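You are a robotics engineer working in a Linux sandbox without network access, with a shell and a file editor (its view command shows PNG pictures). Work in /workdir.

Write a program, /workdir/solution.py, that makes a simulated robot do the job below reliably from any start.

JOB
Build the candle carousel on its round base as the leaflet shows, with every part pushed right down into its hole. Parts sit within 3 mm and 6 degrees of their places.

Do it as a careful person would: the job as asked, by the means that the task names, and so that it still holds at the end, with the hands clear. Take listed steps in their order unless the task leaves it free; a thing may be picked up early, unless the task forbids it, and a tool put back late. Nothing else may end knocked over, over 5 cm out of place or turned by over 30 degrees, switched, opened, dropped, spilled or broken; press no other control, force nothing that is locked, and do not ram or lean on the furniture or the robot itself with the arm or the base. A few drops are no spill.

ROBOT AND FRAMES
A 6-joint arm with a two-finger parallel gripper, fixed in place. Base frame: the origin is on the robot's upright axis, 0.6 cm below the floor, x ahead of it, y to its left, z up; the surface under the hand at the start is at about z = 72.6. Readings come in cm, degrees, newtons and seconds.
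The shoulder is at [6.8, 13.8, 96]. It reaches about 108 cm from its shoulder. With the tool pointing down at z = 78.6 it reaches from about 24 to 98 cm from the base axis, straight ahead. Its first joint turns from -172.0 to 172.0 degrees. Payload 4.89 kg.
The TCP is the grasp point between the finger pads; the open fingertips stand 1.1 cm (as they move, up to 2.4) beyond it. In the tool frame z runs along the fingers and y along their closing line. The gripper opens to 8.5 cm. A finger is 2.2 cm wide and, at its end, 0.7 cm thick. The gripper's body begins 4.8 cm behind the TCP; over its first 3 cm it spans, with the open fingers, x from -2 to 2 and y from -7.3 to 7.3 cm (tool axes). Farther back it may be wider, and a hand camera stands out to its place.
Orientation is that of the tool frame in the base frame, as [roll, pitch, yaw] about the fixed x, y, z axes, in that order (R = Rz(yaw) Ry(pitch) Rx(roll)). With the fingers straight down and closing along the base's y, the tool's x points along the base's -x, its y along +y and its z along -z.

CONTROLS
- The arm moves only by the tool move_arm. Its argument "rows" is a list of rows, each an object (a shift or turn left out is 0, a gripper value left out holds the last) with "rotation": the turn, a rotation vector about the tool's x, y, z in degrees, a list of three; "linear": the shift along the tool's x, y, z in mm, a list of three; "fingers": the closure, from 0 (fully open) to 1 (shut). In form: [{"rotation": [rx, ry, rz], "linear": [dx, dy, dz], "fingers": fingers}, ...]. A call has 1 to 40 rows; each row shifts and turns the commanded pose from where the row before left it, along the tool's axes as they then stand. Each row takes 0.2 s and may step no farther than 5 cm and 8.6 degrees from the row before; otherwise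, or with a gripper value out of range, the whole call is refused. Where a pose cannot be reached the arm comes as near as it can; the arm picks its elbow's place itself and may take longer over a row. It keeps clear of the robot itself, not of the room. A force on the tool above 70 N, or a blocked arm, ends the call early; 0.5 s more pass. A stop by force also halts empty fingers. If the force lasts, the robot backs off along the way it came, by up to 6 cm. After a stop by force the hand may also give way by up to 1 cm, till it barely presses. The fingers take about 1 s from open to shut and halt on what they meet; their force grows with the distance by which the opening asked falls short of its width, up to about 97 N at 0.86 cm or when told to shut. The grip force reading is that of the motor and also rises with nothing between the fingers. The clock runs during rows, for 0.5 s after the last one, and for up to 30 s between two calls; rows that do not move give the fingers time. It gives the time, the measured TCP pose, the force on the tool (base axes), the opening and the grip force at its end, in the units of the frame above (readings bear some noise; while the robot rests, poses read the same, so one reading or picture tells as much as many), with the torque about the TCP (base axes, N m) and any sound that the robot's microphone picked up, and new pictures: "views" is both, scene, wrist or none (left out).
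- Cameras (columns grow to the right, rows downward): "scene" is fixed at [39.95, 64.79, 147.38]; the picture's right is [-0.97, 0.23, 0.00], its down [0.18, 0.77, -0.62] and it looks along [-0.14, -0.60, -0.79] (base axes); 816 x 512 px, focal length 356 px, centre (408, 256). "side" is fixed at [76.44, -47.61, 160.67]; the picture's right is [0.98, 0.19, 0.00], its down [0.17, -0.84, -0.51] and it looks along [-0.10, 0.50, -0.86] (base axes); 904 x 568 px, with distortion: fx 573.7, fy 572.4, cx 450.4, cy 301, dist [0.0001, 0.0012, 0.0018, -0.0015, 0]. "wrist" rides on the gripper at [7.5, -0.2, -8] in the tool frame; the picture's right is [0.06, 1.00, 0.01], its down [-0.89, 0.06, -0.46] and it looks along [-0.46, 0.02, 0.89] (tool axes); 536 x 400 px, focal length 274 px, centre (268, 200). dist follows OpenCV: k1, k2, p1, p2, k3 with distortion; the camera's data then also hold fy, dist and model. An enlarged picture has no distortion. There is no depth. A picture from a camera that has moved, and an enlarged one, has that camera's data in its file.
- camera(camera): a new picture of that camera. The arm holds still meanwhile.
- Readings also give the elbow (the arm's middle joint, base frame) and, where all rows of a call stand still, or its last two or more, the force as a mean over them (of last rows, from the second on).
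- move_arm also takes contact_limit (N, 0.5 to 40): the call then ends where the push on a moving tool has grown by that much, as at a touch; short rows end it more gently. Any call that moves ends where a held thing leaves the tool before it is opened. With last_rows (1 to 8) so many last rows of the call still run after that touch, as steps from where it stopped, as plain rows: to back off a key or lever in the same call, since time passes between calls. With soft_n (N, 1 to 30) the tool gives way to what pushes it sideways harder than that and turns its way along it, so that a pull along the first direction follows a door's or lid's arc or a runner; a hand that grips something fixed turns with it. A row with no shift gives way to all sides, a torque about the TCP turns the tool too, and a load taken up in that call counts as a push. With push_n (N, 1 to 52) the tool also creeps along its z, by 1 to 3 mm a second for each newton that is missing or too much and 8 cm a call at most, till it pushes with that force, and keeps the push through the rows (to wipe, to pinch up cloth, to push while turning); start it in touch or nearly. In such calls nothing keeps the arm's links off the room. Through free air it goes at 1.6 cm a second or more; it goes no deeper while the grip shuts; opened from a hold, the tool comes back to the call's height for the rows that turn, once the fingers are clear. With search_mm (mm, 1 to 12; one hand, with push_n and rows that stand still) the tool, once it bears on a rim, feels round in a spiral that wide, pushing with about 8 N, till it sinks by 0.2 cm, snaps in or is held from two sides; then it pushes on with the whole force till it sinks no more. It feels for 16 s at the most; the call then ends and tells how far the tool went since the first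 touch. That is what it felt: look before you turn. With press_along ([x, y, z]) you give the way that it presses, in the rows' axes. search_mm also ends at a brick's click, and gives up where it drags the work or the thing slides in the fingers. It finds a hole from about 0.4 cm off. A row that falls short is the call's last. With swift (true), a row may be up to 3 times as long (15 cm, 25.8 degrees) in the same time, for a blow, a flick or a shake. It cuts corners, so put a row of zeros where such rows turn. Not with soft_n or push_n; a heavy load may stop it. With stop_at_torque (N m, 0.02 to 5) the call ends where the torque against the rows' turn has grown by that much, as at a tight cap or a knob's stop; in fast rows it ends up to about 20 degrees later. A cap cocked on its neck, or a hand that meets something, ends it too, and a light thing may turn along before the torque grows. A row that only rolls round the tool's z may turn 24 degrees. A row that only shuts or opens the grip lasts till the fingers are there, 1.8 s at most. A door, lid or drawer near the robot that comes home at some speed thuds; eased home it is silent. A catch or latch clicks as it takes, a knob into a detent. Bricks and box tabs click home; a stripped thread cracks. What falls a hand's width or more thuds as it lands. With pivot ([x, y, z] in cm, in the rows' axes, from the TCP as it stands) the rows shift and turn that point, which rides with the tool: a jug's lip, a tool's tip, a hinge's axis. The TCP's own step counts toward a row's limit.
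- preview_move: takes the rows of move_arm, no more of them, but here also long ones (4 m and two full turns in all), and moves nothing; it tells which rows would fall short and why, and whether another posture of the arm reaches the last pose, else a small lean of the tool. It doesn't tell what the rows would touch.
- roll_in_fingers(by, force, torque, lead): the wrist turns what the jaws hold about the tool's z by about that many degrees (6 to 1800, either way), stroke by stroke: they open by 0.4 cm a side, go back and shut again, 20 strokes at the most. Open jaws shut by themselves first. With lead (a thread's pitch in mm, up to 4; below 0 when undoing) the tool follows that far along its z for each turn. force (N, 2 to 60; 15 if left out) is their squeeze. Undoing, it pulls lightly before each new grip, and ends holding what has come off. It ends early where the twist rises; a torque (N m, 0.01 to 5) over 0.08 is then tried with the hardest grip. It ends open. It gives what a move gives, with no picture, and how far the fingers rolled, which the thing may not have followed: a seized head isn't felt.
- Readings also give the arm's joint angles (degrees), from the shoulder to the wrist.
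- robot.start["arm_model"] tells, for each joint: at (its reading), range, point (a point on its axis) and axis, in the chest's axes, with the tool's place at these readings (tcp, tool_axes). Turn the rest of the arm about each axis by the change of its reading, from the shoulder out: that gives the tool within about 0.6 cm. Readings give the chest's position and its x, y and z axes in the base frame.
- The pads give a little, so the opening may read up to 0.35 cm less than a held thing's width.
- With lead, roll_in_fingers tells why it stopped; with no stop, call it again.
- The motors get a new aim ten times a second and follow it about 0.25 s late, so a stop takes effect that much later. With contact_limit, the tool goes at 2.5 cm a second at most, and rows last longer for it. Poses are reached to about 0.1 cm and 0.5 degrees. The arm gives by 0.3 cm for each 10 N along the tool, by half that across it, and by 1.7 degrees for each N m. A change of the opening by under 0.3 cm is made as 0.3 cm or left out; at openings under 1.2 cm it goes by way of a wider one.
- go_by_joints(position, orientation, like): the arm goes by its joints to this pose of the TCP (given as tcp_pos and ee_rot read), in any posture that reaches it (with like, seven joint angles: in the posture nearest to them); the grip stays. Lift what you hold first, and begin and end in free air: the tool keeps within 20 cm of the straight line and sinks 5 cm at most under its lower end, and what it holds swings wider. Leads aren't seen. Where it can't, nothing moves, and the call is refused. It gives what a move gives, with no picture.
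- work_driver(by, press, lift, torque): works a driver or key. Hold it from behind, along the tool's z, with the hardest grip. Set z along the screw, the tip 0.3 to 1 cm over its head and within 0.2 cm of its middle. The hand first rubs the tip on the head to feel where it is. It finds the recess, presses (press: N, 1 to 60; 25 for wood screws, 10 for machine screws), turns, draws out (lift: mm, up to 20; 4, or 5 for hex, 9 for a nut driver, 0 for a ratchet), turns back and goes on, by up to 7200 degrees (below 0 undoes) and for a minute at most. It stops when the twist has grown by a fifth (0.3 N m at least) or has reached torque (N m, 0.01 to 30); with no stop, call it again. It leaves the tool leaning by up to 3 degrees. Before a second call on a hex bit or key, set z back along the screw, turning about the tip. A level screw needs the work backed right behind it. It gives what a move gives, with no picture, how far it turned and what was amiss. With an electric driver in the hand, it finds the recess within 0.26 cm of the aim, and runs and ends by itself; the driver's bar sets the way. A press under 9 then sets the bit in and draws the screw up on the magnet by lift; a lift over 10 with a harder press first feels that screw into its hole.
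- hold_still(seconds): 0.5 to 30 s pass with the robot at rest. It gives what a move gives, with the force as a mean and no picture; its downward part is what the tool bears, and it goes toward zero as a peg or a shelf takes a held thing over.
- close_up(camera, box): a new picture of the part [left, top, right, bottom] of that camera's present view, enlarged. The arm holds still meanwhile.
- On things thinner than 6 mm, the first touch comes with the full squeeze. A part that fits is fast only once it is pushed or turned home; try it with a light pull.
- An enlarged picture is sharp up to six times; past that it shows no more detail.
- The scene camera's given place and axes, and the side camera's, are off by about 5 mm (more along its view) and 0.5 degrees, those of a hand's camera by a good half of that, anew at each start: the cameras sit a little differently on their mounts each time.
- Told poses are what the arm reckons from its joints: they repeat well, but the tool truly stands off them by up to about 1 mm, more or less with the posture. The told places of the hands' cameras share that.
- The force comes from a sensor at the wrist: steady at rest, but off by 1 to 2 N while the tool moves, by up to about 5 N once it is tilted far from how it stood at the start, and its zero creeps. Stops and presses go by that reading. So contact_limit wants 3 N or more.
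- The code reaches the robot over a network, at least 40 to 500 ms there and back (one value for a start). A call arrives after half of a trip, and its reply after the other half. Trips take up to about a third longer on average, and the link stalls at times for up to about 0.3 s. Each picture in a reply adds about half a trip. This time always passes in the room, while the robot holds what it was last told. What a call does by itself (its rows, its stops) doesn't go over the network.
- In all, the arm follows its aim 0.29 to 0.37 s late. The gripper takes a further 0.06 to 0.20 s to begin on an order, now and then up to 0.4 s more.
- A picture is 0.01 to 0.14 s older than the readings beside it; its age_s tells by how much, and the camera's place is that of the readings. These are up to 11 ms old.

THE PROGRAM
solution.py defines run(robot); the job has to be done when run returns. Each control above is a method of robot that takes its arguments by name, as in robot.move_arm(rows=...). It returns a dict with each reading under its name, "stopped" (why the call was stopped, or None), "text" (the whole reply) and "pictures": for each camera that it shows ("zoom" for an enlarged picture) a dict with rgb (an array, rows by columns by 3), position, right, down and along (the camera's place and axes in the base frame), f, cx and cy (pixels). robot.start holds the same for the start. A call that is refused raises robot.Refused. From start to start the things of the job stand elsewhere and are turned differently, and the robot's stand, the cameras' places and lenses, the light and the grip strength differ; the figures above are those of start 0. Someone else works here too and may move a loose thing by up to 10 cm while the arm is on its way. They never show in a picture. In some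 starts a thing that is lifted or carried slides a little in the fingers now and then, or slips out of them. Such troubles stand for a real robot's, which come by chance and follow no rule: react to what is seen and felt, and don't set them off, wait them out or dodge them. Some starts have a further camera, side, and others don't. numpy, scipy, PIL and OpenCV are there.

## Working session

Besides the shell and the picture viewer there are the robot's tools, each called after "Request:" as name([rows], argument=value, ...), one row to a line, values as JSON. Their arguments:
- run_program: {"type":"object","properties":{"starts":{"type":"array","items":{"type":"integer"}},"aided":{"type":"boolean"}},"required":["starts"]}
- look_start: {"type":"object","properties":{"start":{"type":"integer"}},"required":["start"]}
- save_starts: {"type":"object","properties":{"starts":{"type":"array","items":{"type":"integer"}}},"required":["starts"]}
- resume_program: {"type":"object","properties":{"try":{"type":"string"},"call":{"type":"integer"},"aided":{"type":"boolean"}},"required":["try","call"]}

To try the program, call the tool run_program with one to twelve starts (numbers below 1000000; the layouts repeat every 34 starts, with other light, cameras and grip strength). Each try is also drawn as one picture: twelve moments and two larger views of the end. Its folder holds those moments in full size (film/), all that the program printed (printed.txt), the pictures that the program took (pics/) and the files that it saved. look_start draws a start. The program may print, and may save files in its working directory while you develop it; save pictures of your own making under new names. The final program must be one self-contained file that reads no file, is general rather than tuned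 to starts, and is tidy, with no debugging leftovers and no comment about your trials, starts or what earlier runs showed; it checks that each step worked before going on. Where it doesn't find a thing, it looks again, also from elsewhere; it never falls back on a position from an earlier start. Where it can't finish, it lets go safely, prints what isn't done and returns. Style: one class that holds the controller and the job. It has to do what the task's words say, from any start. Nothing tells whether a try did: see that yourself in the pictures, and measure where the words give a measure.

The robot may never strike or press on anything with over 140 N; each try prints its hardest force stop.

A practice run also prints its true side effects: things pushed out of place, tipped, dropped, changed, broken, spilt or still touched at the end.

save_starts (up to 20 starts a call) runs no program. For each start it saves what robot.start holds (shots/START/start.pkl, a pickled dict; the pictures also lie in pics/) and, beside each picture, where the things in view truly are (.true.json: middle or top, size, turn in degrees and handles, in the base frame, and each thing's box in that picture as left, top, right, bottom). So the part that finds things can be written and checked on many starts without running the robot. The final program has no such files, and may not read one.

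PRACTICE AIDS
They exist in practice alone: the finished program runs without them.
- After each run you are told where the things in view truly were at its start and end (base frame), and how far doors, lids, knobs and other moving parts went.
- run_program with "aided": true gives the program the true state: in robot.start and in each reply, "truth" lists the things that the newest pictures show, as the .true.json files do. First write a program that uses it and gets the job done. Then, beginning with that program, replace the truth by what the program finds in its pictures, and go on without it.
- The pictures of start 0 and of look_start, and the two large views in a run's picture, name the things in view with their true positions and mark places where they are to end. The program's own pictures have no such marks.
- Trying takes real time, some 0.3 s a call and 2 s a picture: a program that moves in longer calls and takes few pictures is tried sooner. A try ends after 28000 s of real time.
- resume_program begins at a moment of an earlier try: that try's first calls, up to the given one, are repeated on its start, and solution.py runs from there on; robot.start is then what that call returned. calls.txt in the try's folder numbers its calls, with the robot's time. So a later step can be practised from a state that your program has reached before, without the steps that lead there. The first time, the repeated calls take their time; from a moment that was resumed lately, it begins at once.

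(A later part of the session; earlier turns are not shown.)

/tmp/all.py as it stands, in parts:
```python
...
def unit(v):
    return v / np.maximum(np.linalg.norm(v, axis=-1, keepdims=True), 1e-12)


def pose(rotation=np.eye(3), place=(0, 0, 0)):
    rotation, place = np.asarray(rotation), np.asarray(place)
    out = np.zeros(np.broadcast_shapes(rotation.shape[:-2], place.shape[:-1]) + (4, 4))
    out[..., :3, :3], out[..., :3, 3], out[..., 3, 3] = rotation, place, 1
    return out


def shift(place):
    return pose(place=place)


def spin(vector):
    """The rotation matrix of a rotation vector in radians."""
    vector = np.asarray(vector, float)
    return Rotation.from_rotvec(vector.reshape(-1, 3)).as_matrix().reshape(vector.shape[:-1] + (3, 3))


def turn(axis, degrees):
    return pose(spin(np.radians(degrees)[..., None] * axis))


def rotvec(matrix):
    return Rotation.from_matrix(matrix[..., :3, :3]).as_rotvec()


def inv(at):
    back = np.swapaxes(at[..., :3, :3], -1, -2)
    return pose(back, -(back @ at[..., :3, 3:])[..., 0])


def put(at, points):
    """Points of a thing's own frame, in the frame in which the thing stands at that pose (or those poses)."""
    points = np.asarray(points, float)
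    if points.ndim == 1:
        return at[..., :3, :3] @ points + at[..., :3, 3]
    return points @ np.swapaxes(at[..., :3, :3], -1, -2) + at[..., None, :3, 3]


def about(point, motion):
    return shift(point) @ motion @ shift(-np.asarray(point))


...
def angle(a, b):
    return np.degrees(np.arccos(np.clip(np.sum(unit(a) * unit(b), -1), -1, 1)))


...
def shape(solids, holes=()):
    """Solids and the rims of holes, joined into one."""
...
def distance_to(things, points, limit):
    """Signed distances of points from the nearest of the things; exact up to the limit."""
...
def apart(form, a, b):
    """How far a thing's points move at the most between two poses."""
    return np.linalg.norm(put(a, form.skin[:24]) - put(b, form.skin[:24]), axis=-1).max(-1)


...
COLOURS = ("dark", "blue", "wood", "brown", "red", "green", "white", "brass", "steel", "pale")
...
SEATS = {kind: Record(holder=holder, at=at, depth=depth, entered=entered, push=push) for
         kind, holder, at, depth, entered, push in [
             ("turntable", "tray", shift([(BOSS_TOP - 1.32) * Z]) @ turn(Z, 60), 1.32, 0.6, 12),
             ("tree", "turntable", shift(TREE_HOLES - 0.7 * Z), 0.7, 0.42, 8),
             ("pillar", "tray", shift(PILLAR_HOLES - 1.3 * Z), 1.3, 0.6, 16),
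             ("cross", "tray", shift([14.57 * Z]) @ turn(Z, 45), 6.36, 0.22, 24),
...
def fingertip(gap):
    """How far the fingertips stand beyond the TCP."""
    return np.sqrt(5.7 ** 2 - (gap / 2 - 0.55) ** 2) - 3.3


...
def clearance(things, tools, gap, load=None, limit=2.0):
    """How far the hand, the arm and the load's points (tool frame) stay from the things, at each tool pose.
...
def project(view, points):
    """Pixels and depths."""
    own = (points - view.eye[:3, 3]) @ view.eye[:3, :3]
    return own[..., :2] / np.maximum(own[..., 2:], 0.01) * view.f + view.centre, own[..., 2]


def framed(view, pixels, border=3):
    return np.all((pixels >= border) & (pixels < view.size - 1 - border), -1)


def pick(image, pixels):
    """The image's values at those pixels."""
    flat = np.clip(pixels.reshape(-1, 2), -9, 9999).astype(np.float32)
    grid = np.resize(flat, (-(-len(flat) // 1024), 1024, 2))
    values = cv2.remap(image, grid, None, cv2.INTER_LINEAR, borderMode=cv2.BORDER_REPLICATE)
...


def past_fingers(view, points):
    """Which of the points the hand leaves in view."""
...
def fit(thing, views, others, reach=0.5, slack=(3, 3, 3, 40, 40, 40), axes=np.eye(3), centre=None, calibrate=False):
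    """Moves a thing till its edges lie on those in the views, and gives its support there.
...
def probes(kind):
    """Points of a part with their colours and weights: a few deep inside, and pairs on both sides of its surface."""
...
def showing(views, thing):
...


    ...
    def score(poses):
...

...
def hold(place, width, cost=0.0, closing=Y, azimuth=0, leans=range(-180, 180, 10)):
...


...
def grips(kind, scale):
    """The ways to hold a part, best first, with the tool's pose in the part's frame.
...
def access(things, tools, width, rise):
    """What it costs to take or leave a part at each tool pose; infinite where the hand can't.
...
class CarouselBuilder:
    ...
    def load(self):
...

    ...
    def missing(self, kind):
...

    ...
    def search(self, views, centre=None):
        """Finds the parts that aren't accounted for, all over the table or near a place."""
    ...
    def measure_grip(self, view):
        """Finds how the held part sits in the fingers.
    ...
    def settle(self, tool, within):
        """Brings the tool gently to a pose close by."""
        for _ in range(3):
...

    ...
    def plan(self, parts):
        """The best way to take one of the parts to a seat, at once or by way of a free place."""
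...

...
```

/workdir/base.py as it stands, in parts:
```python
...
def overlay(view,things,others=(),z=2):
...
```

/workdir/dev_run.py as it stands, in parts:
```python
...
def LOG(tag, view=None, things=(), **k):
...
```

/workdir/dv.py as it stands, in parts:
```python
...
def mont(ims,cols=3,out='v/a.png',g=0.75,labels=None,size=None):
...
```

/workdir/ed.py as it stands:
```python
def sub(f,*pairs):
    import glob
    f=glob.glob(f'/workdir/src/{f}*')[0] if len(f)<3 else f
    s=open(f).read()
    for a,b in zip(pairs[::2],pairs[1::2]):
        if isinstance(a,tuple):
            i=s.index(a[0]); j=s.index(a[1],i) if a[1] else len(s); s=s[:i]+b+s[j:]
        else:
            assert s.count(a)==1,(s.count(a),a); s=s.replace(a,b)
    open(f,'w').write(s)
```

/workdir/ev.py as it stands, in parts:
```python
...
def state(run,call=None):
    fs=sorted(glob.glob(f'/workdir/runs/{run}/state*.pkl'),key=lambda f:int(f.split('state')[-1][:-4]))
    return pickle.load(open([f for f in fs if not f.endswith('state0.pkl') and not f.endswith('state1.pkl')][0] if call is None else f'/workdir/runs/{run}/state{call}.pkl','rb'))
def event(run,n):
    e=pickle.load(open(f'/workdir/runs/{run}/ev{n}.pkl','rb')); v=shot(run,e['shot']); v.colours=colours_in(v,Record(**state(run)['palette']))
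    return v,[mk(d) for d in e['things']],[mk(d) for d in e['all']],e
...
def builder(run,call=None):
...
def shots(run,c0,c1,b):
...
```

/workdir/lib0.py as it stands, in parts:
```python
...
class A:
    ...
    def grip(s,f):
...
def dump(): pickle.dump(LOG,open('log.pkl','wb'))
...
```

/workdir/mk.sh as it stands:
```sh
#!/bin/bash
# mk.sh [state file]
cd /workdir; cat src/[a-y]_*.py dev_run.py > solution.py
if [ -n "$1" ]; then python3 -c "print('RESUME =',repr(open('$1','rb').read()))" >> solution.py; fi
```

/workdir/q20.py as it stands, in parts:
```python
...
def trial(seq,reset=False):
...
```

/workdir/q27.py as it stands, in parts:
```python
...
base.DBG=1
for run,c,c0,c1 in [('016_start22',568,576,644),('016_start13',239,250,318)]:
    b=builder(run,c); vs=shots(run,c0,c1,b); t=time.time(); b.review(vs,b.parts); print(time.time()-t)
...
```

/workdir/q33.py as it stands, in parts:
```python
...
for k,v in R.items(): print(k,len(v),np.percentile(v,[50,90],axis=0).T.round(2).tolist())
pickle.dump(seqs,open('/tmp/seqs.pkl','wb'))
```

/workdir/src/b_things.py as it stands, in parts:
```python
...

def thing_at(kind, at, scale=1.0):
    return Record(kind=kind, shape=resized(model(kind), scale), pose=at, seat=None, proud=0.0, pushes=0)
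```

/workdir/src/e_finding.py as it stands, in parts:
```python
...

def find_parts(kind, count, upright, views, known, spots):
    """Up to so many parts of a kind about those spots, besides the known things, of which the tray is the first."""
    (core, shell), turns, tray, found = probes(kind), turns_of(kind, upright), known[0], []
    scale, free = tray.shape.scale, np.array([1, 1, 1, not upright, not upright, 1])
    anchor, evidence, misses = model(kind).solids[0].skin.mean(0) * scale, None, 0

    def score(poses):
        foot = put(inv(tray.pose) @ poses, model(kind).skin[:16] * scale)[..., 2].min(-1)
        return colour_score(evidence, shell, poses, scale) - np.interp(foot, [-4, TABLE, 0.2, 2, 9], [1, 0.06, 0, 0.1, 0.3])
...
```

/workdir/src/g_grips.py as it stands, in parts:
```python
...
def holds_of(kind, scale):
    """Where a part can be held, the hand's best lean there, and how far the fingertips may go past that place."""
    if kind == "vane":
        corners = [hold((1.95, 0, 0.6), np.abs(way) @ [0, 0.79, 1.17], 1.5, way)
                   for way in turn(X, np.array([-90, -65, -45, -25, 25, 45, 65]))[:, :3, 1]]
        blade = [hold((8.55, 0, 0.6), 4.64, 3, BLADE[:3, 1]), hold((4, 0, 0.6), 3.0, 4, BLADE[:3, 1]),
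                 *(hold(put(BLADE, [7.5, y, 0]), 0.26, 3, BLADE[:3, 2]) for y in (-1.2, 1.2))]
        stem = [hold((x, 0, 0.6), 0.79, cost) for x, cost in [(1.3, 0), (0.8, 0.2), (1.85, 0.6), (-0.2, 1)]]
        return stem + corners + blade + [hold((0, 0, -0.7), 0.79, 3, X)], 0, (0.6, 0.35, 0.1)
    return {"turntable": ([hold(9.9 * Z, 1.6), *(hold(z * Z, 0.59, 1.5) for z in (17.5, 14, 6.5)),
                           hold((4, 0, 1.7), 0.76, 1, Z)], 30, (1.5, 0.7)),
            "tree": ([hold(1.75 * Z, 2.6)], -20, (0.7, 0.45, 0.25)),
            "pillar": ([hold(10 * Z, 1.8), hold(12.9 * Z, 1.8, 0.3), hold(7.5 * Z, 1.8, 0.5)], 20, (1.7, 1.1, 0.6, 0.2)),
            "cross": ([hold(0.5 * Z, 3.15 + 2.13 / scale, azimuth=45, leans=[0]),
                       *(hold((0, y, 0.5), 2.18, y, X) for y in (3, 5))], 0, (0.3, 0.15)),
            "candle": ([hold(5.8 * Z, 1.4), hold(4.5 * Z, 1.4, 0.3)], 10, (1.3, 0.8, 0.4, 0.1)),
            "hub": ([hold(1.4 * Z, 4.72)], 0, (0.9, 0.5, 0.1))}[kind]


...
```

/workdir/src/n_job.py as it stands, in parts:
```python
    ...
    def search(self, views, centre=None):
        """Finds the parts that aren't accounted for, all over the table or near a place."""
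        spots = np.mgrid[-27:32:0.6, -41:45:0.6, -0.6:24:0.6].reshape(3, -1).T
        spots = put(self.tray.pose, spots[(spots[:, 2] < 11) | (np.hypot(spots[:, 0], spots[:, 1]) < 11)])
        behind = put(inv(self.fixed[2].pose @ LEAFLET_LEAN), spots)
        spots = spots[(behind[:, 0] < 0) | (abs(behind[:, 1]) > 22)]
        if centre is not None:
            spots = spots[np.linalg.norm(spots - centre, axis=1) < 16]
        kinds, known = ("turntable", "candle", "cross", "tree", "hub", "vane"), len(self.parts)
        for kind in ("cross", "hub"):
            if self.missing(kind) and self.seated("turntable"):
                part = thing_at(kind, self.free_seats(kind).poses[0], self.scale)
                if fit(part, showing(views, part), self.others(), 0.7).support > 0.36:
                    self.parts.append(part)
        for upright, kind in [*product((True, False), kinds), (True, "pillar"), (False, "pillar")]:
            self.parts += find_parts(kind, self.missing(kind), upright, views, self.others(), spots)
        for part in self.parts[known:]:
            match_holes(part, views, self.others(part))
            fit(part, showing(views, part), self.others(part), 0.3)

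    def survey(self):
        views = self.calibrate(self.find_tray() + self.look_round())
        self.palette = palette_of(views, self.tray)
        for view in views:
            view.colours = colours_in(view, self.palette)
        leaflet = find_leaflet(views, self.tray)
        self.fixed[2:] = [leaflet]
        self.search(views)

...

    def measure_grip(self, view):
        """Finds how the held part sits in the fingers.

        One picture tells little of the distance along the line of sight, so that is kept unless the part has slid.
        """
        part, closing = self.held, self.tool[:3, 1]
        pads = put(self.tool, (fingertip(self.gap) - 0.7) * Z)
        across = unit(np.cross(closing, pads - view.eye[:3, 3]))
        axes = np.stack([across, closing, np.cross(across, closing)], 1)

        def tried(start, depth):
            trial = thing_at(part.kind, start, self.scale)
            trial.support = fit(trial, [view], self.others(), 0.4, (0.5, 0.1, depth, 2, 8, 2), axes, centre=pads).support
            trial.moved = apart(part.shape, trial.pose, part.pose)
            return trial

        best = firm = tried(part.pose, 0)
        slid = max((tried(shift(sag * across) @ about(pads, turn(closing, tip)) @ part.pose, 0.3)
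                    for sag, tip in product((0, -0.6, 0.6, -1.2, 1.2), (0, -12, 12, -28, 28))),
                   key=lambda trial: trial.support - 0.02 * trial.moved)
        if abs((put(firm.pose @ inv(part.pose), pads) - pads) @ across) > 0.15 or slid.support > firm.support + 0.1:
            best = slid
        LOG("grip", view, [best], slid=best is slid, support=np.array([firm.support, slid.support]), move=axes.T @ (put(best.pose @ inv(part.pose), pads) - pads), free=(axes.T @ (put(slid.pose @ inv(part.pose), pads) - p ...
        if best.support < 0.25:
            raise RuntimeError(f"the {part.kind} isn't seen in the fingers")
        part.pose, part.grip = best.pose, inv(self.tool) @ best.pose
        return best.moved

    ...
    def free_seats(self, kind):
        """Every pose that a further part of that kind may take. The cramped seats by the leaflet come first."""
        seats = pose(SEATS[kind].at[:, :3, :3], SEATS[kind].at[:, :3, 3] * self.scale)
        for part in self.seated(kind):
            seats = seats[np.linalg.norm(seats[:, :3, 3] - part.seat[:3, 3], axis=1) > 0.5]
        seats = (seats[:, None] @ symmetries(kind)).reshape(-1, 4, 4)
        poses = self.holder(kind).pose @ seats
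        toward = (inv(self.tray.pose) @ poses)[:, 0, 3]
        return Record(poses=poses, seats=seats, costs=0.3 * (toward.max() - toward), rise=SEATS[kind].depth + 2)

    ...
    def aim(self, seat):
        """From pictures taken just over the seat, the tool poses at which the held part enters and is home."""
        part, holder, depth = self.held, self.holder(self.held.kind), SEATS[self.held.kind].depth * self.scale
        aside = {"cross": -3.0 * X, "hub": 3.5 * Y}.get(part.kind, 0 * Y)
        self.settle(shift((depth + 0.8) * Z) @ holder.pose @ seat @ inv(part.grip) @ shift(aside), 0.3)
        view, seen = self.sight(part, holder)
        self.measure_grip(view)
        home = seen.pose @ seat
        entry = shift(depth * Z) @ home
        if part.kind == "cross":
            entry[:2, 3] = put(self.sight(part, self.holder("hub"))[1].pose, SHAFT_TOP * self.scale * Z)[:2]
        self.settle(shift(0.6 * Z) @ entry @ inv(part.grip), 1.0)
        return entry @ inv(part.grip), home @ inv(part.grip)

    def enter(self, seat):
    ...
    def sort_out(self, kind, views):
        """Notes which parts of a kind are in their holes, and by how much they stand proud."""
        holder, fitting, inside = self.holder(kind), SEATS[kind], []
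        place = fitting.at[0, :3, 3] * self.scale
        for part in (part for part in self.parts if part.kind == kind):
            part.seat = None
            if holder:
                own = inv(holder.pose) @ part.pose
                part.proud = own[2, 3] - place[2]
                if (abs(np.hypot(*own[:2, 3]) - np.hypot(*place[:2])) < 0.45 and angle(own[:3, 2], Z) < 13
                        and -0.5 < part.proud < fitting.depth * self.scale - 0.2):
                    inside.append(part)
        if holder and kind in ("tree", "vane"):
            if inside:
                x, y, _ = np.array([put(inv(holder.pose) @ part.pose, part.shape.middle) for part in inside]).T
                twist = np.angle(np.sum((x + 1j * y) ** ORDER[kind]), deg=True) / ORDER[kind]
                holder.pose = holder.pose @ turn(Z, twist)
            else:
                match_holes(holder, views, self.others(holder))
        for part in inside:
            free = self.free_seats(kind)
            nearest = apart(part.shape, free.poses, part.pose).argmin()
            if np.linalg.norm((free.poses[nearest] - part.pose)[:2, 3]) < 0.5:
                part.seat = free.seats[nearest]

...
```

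```bash
cd /workdir && python3 - <<'E'
from ed import sub
sub('e','''            trial.merit = trial.support + 0.4 * score(trial.pose) - 0.02 * (trial.pose[2, 2] < -0.9)
''','''            overlap = np.mean(distance_to(known + found, put(trial.pose, core[0][1] * scale), 1.0) < -0.03)
            trial.merit = trial.support + 0.4 * score(trial.pose) - 0.02 * (trial.pose[2, 2] < -0.9) - (overlap > 0.45)
''')
E
cat > q35.py <<'E'
from ev import *
import base
for run in sys.argv[1:]:
    b=builder(run,77); V=shots(run,0,77,b)[1:]
    print(run,len(b.parts),[put(inv(b.tray.pose),p.pose[:3,3]).round(1).tolist() for p in b.parts if p.kind=='pillar'])
    b.parts=[p for p in b.parts if p.kind!='pillar']; base.DBG=1; b.search(V)
E
OMP_NUM_THREADS=1 python3 q35.py 026_start24 026_start140 | cut -c1-170; for r in runs/01[68]_* runs/026_*; do grep -m1 "call 77" $r/log.txt | grep -v "parts 20" | sed "s|^|$r|"; done
```

```text
026_start24 19 [[10.8, -24.6, 0.3], [10.8, -29.8, 0.3], [4.9, -24.6, 0.3]]
pillar True 0.53 [ 10.9 -24.4   7.1] [0.57 0.57 0.58 0.38] [0.49 0.11]
pillar True 0.53 [ 11.  -29.7   7. ] [0.6  0.45 0.36] [0.47 0.05]
pillar True 0.3 [ 27.9 -16.6   7. ] [0.13 0.54 0.13 0.13 0.54 0.4 ] [0.26 0.04]
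pillar True 0.3 [ 28.6 -16.6   7. ] [0.13 0.14 0.12 0.12 0.12 0.13] [0.29 2.16]
pillar True 0.24 [ 26.6 -16.7   7. ] [0.12 0.13 0.13 0.13 0.11 0.13] [0.25 1.98]
pillar False 0.48 [ 31.3 -16.8   5.6] [0.14 0.13 0.13 0.13 0.13 0.13 0.09 0.11 0.1  0.09 0.12 0.12] [ 0.44 51.03]
pillar False 0.38 [ 29.6 -16.7   6.8] [0.1  0.1  0.09 0.09 0.09 0.11 0.08 0.09 0.13 0.13 0.14 0.15] [0.27 7.25]
pillar False 0.34 [ 29.1 -16.2   2.7] [0.13 0.14 0.15 0.17 0.17 0.16 0.16 0.15 0.17 0.15 0.14 0.14] [ 0.28 10.43]
pillar False 0.34 [ 27.  -16.5   6.6] [0.15 0.17 0.12 0.12 0.15 0.14 0.16 0.15 0.13 0.14 0.08 0.08] [0.31 7.67]
pillar False 0.26 [ 25.7 -16.    3.6] [0.19 0.2  0.15 0.13 0.18 0.16 0.09 0.1  0.06 0.07 0.07 0.07] [  0.24 117.99]
pillar False 0.31 [ 27.7 -16.6   8.4] [0.13 0.13 0.14 0.15 0.08 0.08 0.11 0.12 0.12 0.13 0.07 0.08] [ 0.27 10.27]
026_start140 19 [[11.2, -25.5, 0.3], [11.2, -30.9, 0.3], [5.1, -25.5, 0.3]]
pillar True 0.48 [ 11.5 -25.3   7.3] [0.53 0.26 0.52 0.25 0.32 0.22] [0.44 0.09]
pillar True 0.41 [ 11.3 -30.9   7.4] [0.55 0.33 0.22 0.52 0.33] [0.38 0.07]
pillar True 0.28 [  5.2 -25.3   7.3] [0.51 0.24 0.38 0.13 0.16 0.16] [0.26 0.02]
pillar True 0.18 [28.3 17.1  7.3] [0.15 0.14 0.16 0.2  0.17] [0.04 3.45]
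pillar True 0.19 [ 31.  -24.7   7.2] [0.17 0.2  0.17] [0.04 3.45]
pillar False 0.27 [29.3 17.6  5.9] [0.09 0.09 0.09 0.1  0.09 0.09 0.09 0.09 0.14 0.14 0.09 0.1 ] [ 0.2  16.31]
pillar False 0.3 [ 31.5 -25.1   5.5] [0.11 0.12 0.1  0.1  0.11 0.11 0.1  0.11 0.11 0.1  0.17 0.16] [ 0.28 38.54]
pillar False 0.23 [ 30.2 -25.6   7.2] [0.12 0.11 0.11 0.11 0.15 0.16 0.12 0.13 0.1  0.09 0.16 0.17] [0.12 5.86]
pillar False 0.18 [28.  17.9  7.7] [0.09 0.09 0.15 0.15 0.15 0.15 0.18 0.18 0.13 0.13 0.18 0.16] [  0.01 139.56]
pillar False 0.1 [  7.7 -26.7   6. ] [0.14 0.16 0.15 0.16 0.18 0.18 0.16 0.17 0.13 0.13 0.16 0.18] [  0.01 139.56]
pillar False 0.1 [ 30.3 -25.    9.8] [0.14 0.15] [ 0.08 14.96]
runs/016_start13== turntable 0 call 77 parts 19 real 203 cpu 56
runs/016_start15== None 0 call 77 parts 0 real 60 cpu 5
runs/016_start31== turntable 0 call 77 parts 19 real 239 cpu 79
runs/018_start24== turntable 0 call 77 parts 18 real 316 cpu 100
runs/026_start140== turntable 0 call 77 parts 19 real 295 cpu 102
runs/026_start24== turntable 0 call 77 parts 19 real 299 cpu 85
```

```bash
cd /workdir && python3 - <<'E'
from ed import sub
sub('e','''            overlap = np.mean(distance_to(known + found, put(trial.pose, core[0][1] * scale), 1.0) < -0.03)
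            trial.merit = trial.support + 0.4 * score(trial.pose) - 0.02 * (trial.pose[2, 2] < -0.9) - (overlap > 0.45)
''','''            trial.merit = (trial.support + 0.4 * score(trial.pose) - 0.02 * (trial.pose[2, 2] < -0.9)
                           - overlaps(trial, known + found))
''',
'''def find_parts(''','''def overlaps(part, things):
    core = put(part.pose, probes(part.kind)[0][0][1] * part.shape.scale)
    return bool(np.mean(distance_to(things, core, 1.0) < -0.03) > 0.45)


def find_parts(''')
sub('b','''SLOTS = ''','''RACK_HOLES = np.array(list(product((5.22, 11.5), (-26.15, -31.7), [1.6])))
SLOTS = ''')
sub('n',('''        for kind in ("cross", "hub"):
            if self.missing''','''        for part in self.parts[known:]:'''),'''        for upright, kind in [*product((True, False), kinds), (True, "pillar"), (False, "pillar")]:
            self.parts += find_parts(kind, self.missing(kind), upright, views, self.others(), spots)
            if upright and self.missing(kind):
                self.search_holes(kind, views)
''',
'''    def survey(self):''','''    def search_holes(self, kind, views):
        """Looks for parts by their edges alone, in the holes that take them, where their colour may not stand out."""
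        holder = self.holder(kind)
        places = list(holder.pose @ seats_of(kind, self.scale)) if holder else []
        if kind == "pillar":
            places += list(self.tray.pose @ shift((RACK_HOLES - SEATS[kind].depth * Z) * self.scale))
        for part in (thing_at(kind, at, self.scale) for at in places):
            if (self.missing(kind) and fit(part, showing(views, part), self.others(), 0.7).support > 0.36
                    and not overlaps(part, self.others())):
                self.parts.append(part)

    def survey(self):''',
'''        seats = pose(SEATS[kind].at[:, :3, :3], SEATS[kind].at[:, :3, 3] * self.scale)
''','''        seats = seats_of(kind, self.scale)
''',
'''        place = fitting.at[0, :3, 3] * self.scale
''','''        place = seats_of(kind, self.scale)[0, :3, 3]
''')
sub('b','''def thing_at(''','''def seats_of(kind, scale):
    return pose(SEATS[kind].at[:, :3, :3], SEATS[kind].at[:, :3, 3] * scale)


def thing_at(''')
E
sed -i 's/base.DBG=1; b.search(V)/b.search(V); print([put(inv(b.tray.pose),p.pose[:3,3]).round(1).tolist() for p in b.parts if p.kind=="pillar"], [round(fit(p,showing(V,p),b.others(p),0.3).support,2) for p in b.parts if p.kind=="pillar"])/' q35.py
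(OMP_NUM_THREADS=1 python3 q35.py 026_start24 026_start140 016_start31 016_start13| cut -c1-170) &
cat > q36.py <<'E'
from ev import *
seqs=pickle.load(open('/tmp/seqs.pkl','rb')); rng=np.random.default_rng(0); out=[]
import collections; cnt=collections.Counter()
for s in seqs[::-1]:
    if s.get('true',9)>0.2 or len(s['grips'])!=3: continue
    cnt[s['kind']]+=1
    if cnt[s['kind']]>(40 if s['kind']=='candle' else 10): continue
    v0,(p0,),_,e0=event(s['run'],s['before']); 
    for j,n in enumerate(s['grips']):
        v,(p,),al,e=event(s['run'],n)
        if j==0:
            k=e['k']; closing=v.tool[:3,1]; pads=put(v.tool,(fingertip(v.gap)-0.7)*Z); across=unit(np.cross(closing,pads-v.eye[:3,3])); axes=np.stack([across,closing,np.cross(across,closing)],1)
            M=shift(axes@k['move'])@about(pads,pose(spin(axes@np.radians(k['turn'])))); G=inv(v.tool)@inv(M)@p.pose
        others=[t for t in al if t.kind!=p.kind or apart(t.shape,t.pose,p.pose)>2]
        v.raw=None; out.append(dict(run=s['run'],n=n,j=j,kind=p.kind,scale=p.shape.scale,G=G))
pickle.dump(out,open('/tmp/grips.pkl','wb')); print(len(out))
E
OMP_NUM_THREADS=1 python3 q36.py; wait
```

```text
026_start24 19 [[10.8, -24.6, 0.3], [10.8, -29.8, 0.3], [4.9, -24.6, 0.3]]
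[[10.8, -24.6, 0.3], [10.8, -29.8, 0.3], [4.9, -24.6, 0.3], [4.9, -29.7, 0.3]] [np.float64(0.58), np.float64(0.63), np.float64(0.54), np.float64(0.54)]
026_start140 19 [[11.2, -25.5, 0.3], [11.2, -30.9, 0.3], [5.1, -25.5, 0.3]]
[[11.2, -25.5, 0.3], [11.2, -30.9, 0.3], [5.1, -25.5, 0.3], [5.1, -30.9, 0.3]] [np.float64(0.57), np.float64(0.56), np.float64(0.49), np.float64(0.5)]
016_start31 19 [[11.5, -31.6, 0.4], [11.5, -26.1, 0.4], [5.2, -26.1, 0.4]]
[[11.5, -31.6, 0.4], [11.5, -26.1, 0.4], [5.2, -26.1, 0.4], [5.2, -31.6, 0.4]] [np.float64(0.52), np.float64(0.48), np.float64(0.47), np.float64(0.47)]
016_start13 19 [[2.0, -30.2, 0.0], [10.8, -24.6, 0.3], [10.8, -29.7, 0.3], [4.9, -24.6, 0.3]]
[[2.0, -30.2, 0.0], [10.8, -24.6, 0.3], [10.8, -29.7, 0.3], [4.9, -24.6, 0.3]] [np.float64(0.6), np.float64(0.57), np.float64(0.56), np.float64(0.51)]Traceback (most recent call last):
  File "/workdir/q36.py", line 8, in <module>
    v0,(p0,),_,e0=event(s['run'],s['before']);
                  ~~~~~^^^^^^^^^^^^^^^^^^^^^^
  File "/workdir/ev.py", line 11, in event
    e=pickle.load(open(f'/workdir/runs/{run}/ev{n}.pkl','rb')); v=shot(run,e['shot']); v.colours=colours_in(v,Record(**state(run)['palette']))
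                                                                                                              ~~~~~~^^^^^^^^^^^^^^^^^^^^^^^^^
TypeError: types.SimpleNamespace() argument after ** must be a mapping, not NoneType
```

```bash
cd /workdir && python3 - <<'E'
from ed import sub
sub('/workdir/ev.py',("    return pickle.load(open([f for f in fs if not","def event"),"""    return next(d for d in (pickle.load(open(f,'rb')) for f in fs) if d['palette']) if call is None else pickle.load(open(f'/workdir/runs/{run}/state{call}.pkl','rb'))
""")
E
OMP_NUM_THREADS=1 python3 q36.py; cat > q37.py <<'E'
from ev import *
L=pickle.load(open('/tmp/grips.pkl','rb')); rng=np.random.default_rng(int(sys.argv[1])); out=[]
def hue(part,view):
    vals=[]
    for name,own,w in probes(part.kind)[1]:
        if w>0:
            P=put(part.pose,own*part.shape.scale); px=project(view,P)[0]; ok=framed(view,px)&past_fingers(view,P)
            vals+=list(pick(view.colours[COLOURS.index(name)],px)[ok]/255)
    return np.mean(vals+[0.5])
for d in L[int(sys.argv[1])::2]:
    v,(p,),al,e=event(d['run'],d['n']); others=[t for t in al if t.kind!=p.kind or apart(t.shape,t.pose,p.pose)>2]
    closing=v.tool[:3,1]; pads=put(v.tool,(fingertip(v.gap)-0.7)*Z); across=unit(np.cross(closing,pads-v.eye[:3,3])); axes=np.stack([across,closing,np.cross(across,closing)],1)
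    true=v.tool@d['G']; down=unit(-Z+closing*closing[2])
    for mode in ('none',rng.choice(['s0.3','s0.9','t5','t14'])):
        x=0 if mode=='none' else float(mode[1:])
        prior=(shift(-x*down) if mode[0]=='s' else about(pads,turn(closing,x*rng.choice([-1,1]))))@true; H=[]
        def tried(start,slack):
            t=thing_at(p.kind,start,d['scale']); s=fit(t,[v],others,0.4,slack,axes,centre=pads).support
            H.append((s,hue(t,v),apart(t.shape,t.pose,prior),np.linalg.norm((inv(true)@t.pose)[:2,3]),abs((inv(true)@t.pose)[2,3]),angle(t.pose[:3,2],true[:3,2])))
        tried(prior,(0.01,0.05,0,0.1,0.1,0.1)); tried(prior,(0.03,0.05,0,0.3,0.3,0.3)); tried(prior,(0.5,0.1,0,2,8,2))
        for sag,tip in product((0,0.6,1.2,-0.6),(0,-12,12)): tried(shift(sag*down)@about(pads,turn(closing,tip))@prior,(0.5,0.1,0.3,2,8,2))
        out.append((d['run'],d['n'],d['kind'],str(mode),np.array(H)))
pickle.dump(out,open(f'/tmp/H{sys.argv[1]}.pkl','wb'))
E
export OMP_NUM_THREADS=1; time (python3 q37.py 0 & python3 q37.py 1; wait)
```

```text
300
real	1m54.767s
user	3m45.803s
sys	0m0.216s
```

```bash
cd /workdir && cat > q38.py <<'E'
import pickle,numpy as np,collections,itertools
np.set_printoptions(suppress=True,precision=2,linewidth=200)
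D=pickle.load(open('/tmp/H0.pkl','rb'))+pickle.load(open('/tmp/H1.pkl','rb'))
for k in ['turntable','tree','pillar','cross','candle','hub','vane']:
    H=np.array([d[4] for d in D if d[2]==k and d[3]=='none'])
    print(k,len(H),'kept sup',np.percentile(H[:,1,0],[0,50]),'hue',np.percentile(H[:,1,1],[0,50]),'gain',np.percentile(H[:,2:,0].max(1)-H[:,1,0],[50,90,100]),'err kept',np.percentile(H[:,1,3],[90,100]),'firm',np.percentile(H[:,2,3],[90,100]))
def ev(wh,m1,m2,pm,kinds=None):
    R=collections.defaultdict(list)
    for run,n,k,mode,H in D:
        if kinds and k not in kinds: continue
        m=H[:,0]+wh*H[:,1]-pm*H[:,2]; m[0]=-9; m[2]-=m1; m[3:]-=m2; i=m.argmax()
        R[mode].append(H[i,3]>0.2 or H[i,4]>0.35 or H[i,5]>6)
    return {a:f'{sum(v)}/{len(v)}' for a,v in sorted(R.items())}
for p in [(0,0,0.1,0.02),(0.3,0.05,0.1,0.02),(0,0.05,0.1,0.02),(0.3,0.04,0.06,0.03),(0.3,0.07,0.1,0.03),(0.5,0.05,0.08,0.05),(0.3,0.1,0.13,0.02),(0.6,0.07,0.1,0.02)]:
    print(p,ev(*p,kinds=['candle']),ev(*p,kinds=['turntable','tree','pillar','cross','hub','vane']))
E
python3 q38.py
```

```text
turntable 30 kept sup [0.59 0.74] hue [0.79 0.87] gain [0.01 0.03 0.08] err kept [0.09 0.1 ] firm [0.09 0.12]
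tree 30 kept sup [0.4  0.53] hue [0.89 0.98] gain [0.03 0.05 0.06] err kept [0.08 0.11] firm [0.07 0.09]
pillar 30 kept sup [0.48 0.55] hue [0.78 0.86] gain [0.01 0.02 0.04] err kept [0.07 0.09] firm [0.12 0.15]
cross 30 kept sup [0.49 0.59] hue [0.74 0.93] gain [0.04 0.08 0.15] err kept [0.1  0.12] firm [0.12 0.13]
candle 120 kept sup [0.4  0.58] hue [0.89 0.99] gain [0.04 0.08 0.16] err kept [0.07 0.15] firm [0.12 0.39]
hub 30 kept sup [0.59 0.68] hue [0.54 0.81] gain [0.02 0.04 0.06] err kept [0.11 0.12] firm [0.11 0.13]
vane 30 kept sup [0.22 0.53] hue [0.4  0.52] gain [0.04 0.17 0.21] err kept [0.08 0.11] firm [0.09 0.13]
(0, 0, 0.1, 0.02) {'none': '4/120', 's0.3': '1/21', 's0.9': '17/32', 't14': '15/36', 't5': '7/31'} {'none': '0/180', 's0.3': '3/47', 's0.9': '2/44', 't14': '2/56', 't5': '3/33'}
(0.3, 0.05, 0.1, 0.02) {'none': '2/120', 's0.3': '2/21', 's0.9': '13/32', 't14': '12/36', 't5': '9/31'} {'none': '1/180', 's0.3': '0/47', 's0.9': '1/44', 't14': '1/56', 't5': '4/33'}
(0, 0.05, 0.1, 0.02) {'none': '2/120', 's0.3': '2/21', 's0.9': '12/32', 't14': '12/36', 't5': '9/31'} {'none': '1/180', 's0.3': '0/47', 's0.9': '1/44', 't14': '2/56', 't5': '4/33'}
(0.3, 0.04, 0.06, 0.03) {'none': '9/120', 's0.3': '5/21', 's0.9': '12/32', 't14': '11/36', 't5': '10/31'} {'none': '1/180', 's0.3': '0/47', 's0.9': '1/44', 't14': '1/56', 't5': '5/33'}
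(0.3, 0.07, 0.1, 0.03) {'none': '1/120', 's0.3': '4/21', 's0.9': '12/32', 't14': '11/36', 't5': '11/31'} {'none': '1/180', 's0.3': '0/47', 's0.9': '1/44', 't14': '1/56', 't5': '4/33'}
(0.5, 0.05, 0.08, 0.05) {'none': '1/120', 's0.3': '2/21', 's0.9': '12/32', 't14': '11/36', 't5': '11/31'} {'none': '1/180', 's0.3': '0/47', 's0.9': '1/44', 't14': '2/56', 't5': '4/33'}
(0.3, 0.1, 0.13, 0.02) {'none': '1/120', 's0.3': '4/21', 's0.9': '14/32', 't14': '12/36', 't5': '15/31'} {'none': '1/180', 's0.3': '0/47', 's0.9': '1/44', 't14': '1/56', 't5': '5/33'}
(0.6, 0.07, 0.1, 0.02) {'none': '1/120', 's0.3': '5/21', 's0.9': '13/32', 't14': '12/36', 't5': '12/31'} {'none': '1/180', 's0.3': '0/47', 's0.9': '1/44', 't14': '2/56', 't5': '5/33'}
```

```bash
cd /workdir && cat > q39.py <<'E'
from ev import *
L=pickle.load(open('/tmp/grips.pkl','rb')); D=pickle.load(open('/tmp/H0.pkl','rb'))+pickle.load(open('/tmp/H1.pkl','rb'))
lean={(d['run'],d['n']):round(np.degrees(np.arcsin(d['G'][0,2])),-1) for d in L if d['kind']=='candle'}
import collections; R=collections.defaultdict(list)
for run,n,k,mode,H in D:
    if k=='candle':
        m=H[:,0]-0.02*H[:,2]; m[0]=-9; m[2]-=0.05; m[3:]-=0.1; i=m.argmax(); R[lean[run,n],mode=='none'].append(H[i,3]>0.2 or H[i,5]>6)
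print({k:f'{sum(v)}/{len(v)}' for k,v in sorted(R.items())})
ims=[]
for run,call in (('026_start28',77),('016_start2',77)):
    b=builder(run,call); V=shots(run,0,77,b)[3:]
    c=[p for p in b.parts if p.kind=='candle']
    best=sorted(((angle(v.eye[:3,3]-p.pose[:3,3],Z)*v.f/np.linalg.norm(v.eye[:3,3]-p.pose[:3,3]),i,j) for i,v in enumerate(V) for j,p in enumerate(c) if framed(v,project(v,put(p.pose,p.shape.skin))[0]).all()))[-1]
    v,p=V[best[1]],c[best[2]]; px=project(v,put(p.pose,p.shape.middle))[0]*5; im=np.pad(overlay(v,[p],[b.tray],5),((300,300),(300,300),(0,0))); x,y=px.astype(int)+300; ims.append(im[y-200:y+200,x-268:x+268])
v,th,al,e=event('026_start137',196); ims.append(overlay(v,th,al[:1],2))
mont(ims,3,labels=['a','b','c'],size=(536,400))
E
OMP_NUM_THREADS=1 python3 q39.py
```

```text
{(np.float64(-0.0), False): '10/75', (np.float64(-0.0), True): '1/75', (np.float64(10.0), False): '2/18', (np.float64(10.0), True): '0/18', (np.float64(20.0), False): '8/24', (np.float64(20.0), True): '1/24', (np.float64(80.0), False): '1/3', (np.float64(80.0), True): '0/3'}
```

View /workdir/v/a.png

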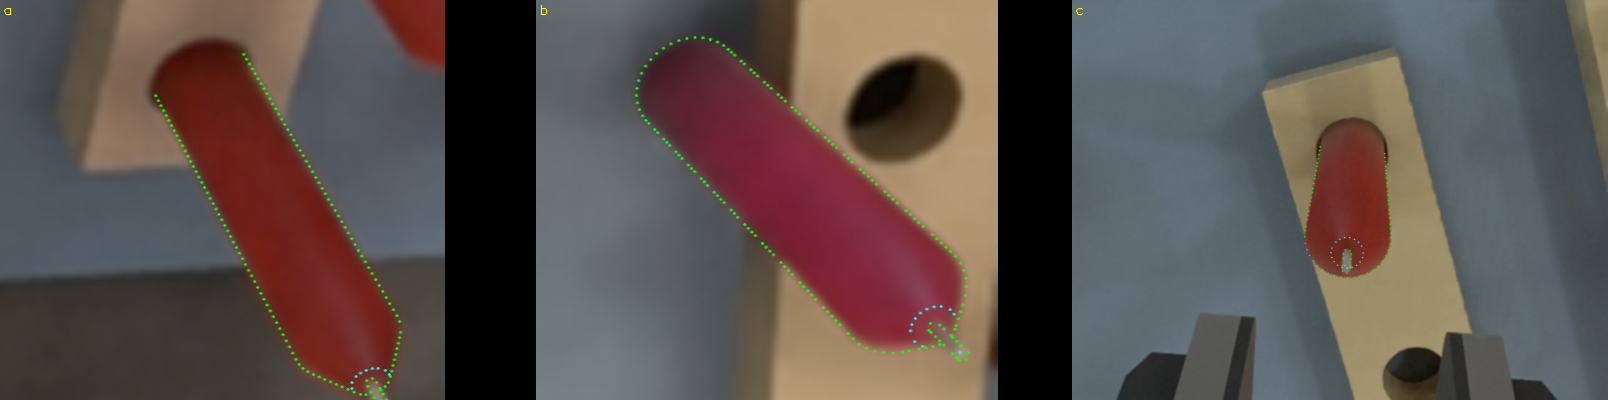

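```bash
cd /workdir && python3 - <<'E'
from ed import sub
sub('g','hold(4.5 * Z, 1.4, 0.3)], 10,','hold(4.5 * Z, 1.4, 0.3)], -20,')
sub('n',('''    def measure_grip(self, view):''','''        if best.support < 0.25:'''),'''    def measure_grip(self, view):
        """Finds how the held part sits in the fingers, and tells how far it has slid.

        One picture tells little of the distance along the line of sight, so the part is taken to sit as before unless
        another pose fits clearly better.
        """
        part, closing = self.held, self.tool[:3, 1]
        pads = put(self.tool, (fingertip(self.gap) - 0.7) * Z)
        across, down = unit(np.cross(closing, pads - view.eye[:3, 3])), closing[2] * closing - Z
        axes = np.stack([across, closing, np.cross(across, closing)], 1)

        def tried(start, slack, doubt):
            trial = thing_at(part.kind, start, self.scale)
            trial.support = fit(trial, [view], self.others(), 0.4, slack, axes, centre=pads).support
            trial.moved = apart(part.shape, trial.pose, part.pose)
            trial.merit = trial.support + 0.3 * in_colour(trial, view) - 0.03 * trial.moved - doubt
            return trial

        doubt = 0.08 if part.kind == "candle" else 0.01
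        trials = [tried(part.pose, (0.03, 0.05, 0, 0.3, 0.3, 0.3), 0), tried(part.pose, (0.5, 0.1, 0, 2, 8, 2), doubt)]
        has_slid = abs((put(trials[1].pose @ inv(part.pose), pads) - pads) @ across) > 0.15
        trials += [tried(shift(sag * down) @ about(pads, turn(closing, tip)) @ part.pose, (0.5, 0.1, 0.3, 2, 8, 2),
                         1.3 * doubt if has_slid else 0.11)
                   for sag, tip in product((0, 0.6, 1.2, 1.8, -0.6), (0, -12, 12, -28, 28))]
        best = max(trials, key=lambda trial: trial.merit)
        LOG("grip", view, [best], slid=best is not trials[0] and best is not trials[1], support=np.array([trials[0].support, best.support]), move=axes.T @ (put(best.pose @ inv(part.pose), pads) - pads), turn=np.degrees(axes.T @ rotvec(best.pose @ inv(part.pose))))
''',
'''        self.settle(shift(0.6 * Z) @ entry @ inv(part.grip), 1.0)
        return entry @ inv(part.grip), home @ inv(part.grip)
''','''        tools = np.stack([entry, home]) @ inv(part.grip)
        if clearance(self.others(), tools, self.gap).min() < -0.2:
            raise RuntimeError(f"the hand has no room as the {part.kind} now sits in it")
        self.settle(shift(0.6 * Z) @ tools[0], 1.0)
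        return tools
''')
sub('e','''def overlaps(''','''def in_colour(part, view):
    """The share of a part's surface that shows its own colour in the view."""
    values = [0.5]
    for name, own, weight in probes(part.kind)[1]:
        if weight > 0:
            points = put(part.pose, own * part.shape.scale)
            pixels = project(view, points)[0]
            values += list(pick(view.colours[COLOURS.index(name)], pixels)[framed(view, pixels) & past_fingers(view, points)] / 255)
    return np.mean(values)


def overlaps(''')
E
cat > q40.py <<'E'
from ev import *
import re
for run in sys.argv[1:]:
    calls=[int(m.group(1)) for m in re.finditer(r'== candle \d call (\d+)',open(f'runs/{run}/log.txt').read())]
    if not calls: continue
    b=builder(run,calls[0]); out=[]
    for i in range(4):
        P=b.plan([p for p in b.parts if p.kind=='candle' and p.seat is None]); G=inv(P.grip.tool)
        c=P.goals.costs+access(b.others(P.part),P.goals.poses@P.grip.tool,P.grip.width,P.goals.rise); k=c.argmin()
        out.append((int(round(np.degrees(np.arcsin(G[0,2])))),round(float(P.cost),1)))
        if P.goals.seats is None: break
        P.part.pose,P.part.seat=P.goals.poses[k],P.goals.seats[k]
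    print(run,(inv(b.tray.pose)@b.fixed[2].pose)[0,3].round(1),out)
E
export OMP_NUM_THREADS=1; python3 q40.py 026_start6 026_start137 026_start146 026_start15 & python3 q40.py 026_start26 026_start28 018_start3 018_start13 016_start2; wait
```

```text
026_start6 23.8 [(-20, 0.3), (-20, 0.3), (-20, 0.3), (-20, 0.3)]
026_start137 23.6 [(-20, 0.3), (-20, 0.3), (-20, 0.3), (-20, 0.5)]
026_start146 20.4 [(-20, 0.4), (-20, 0.3), (-20, 0.3), (-20, 0.3)]
026_start15 23.7 [(-20, 0.3), (-20, 0.3), (-20, 0.3), (-20, 0.3)]
026_start26 23.0 [(-20, 0.3), (-20, 0.3), (-20, 0.3), (-20, 0.3)]
026_start28 21.8 [(-20, 0.3), (-20, 0.3), (-20, 0.3), (-20, 1.0)]
018_start3 21.2 [(-20, 0.3), (-20, 0.3), (-20, 0.3), (-20, 0.3)]
018_start13 19.9 [(-20, 0.4), (-20, 0.3), (-20, 0.3), (-20, 0.3)]
016_start2 23.3 [(-20, 0.3), (-20, 0.3), (-20, 0.3), (-20, 0.3)]
```

```bash
cd /workdir && ./mk.sh && wc -l src/*.py dev_run.py solution.py && python3 -c "import ast;ast.parse(open('solution.py').read())" && ls runs | tail -12
```

```text
   277 src/a_geometry.py
    82 src/b_things.py
   150 src/c_arm.py
   138 src/d_vision.py
   283 src/e_finding.py
   121 src/g_grips.py
   178 src/m_controller.py
   478 src/n_job.py
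    65 dev_run.py
  1772 solution.py
  3544 total
024_start13
024_start24
024_start26
025_start24
026_start137
026_start140
026_start146
026_start15
026_start24
026_start26
026_start28
026_start6
```

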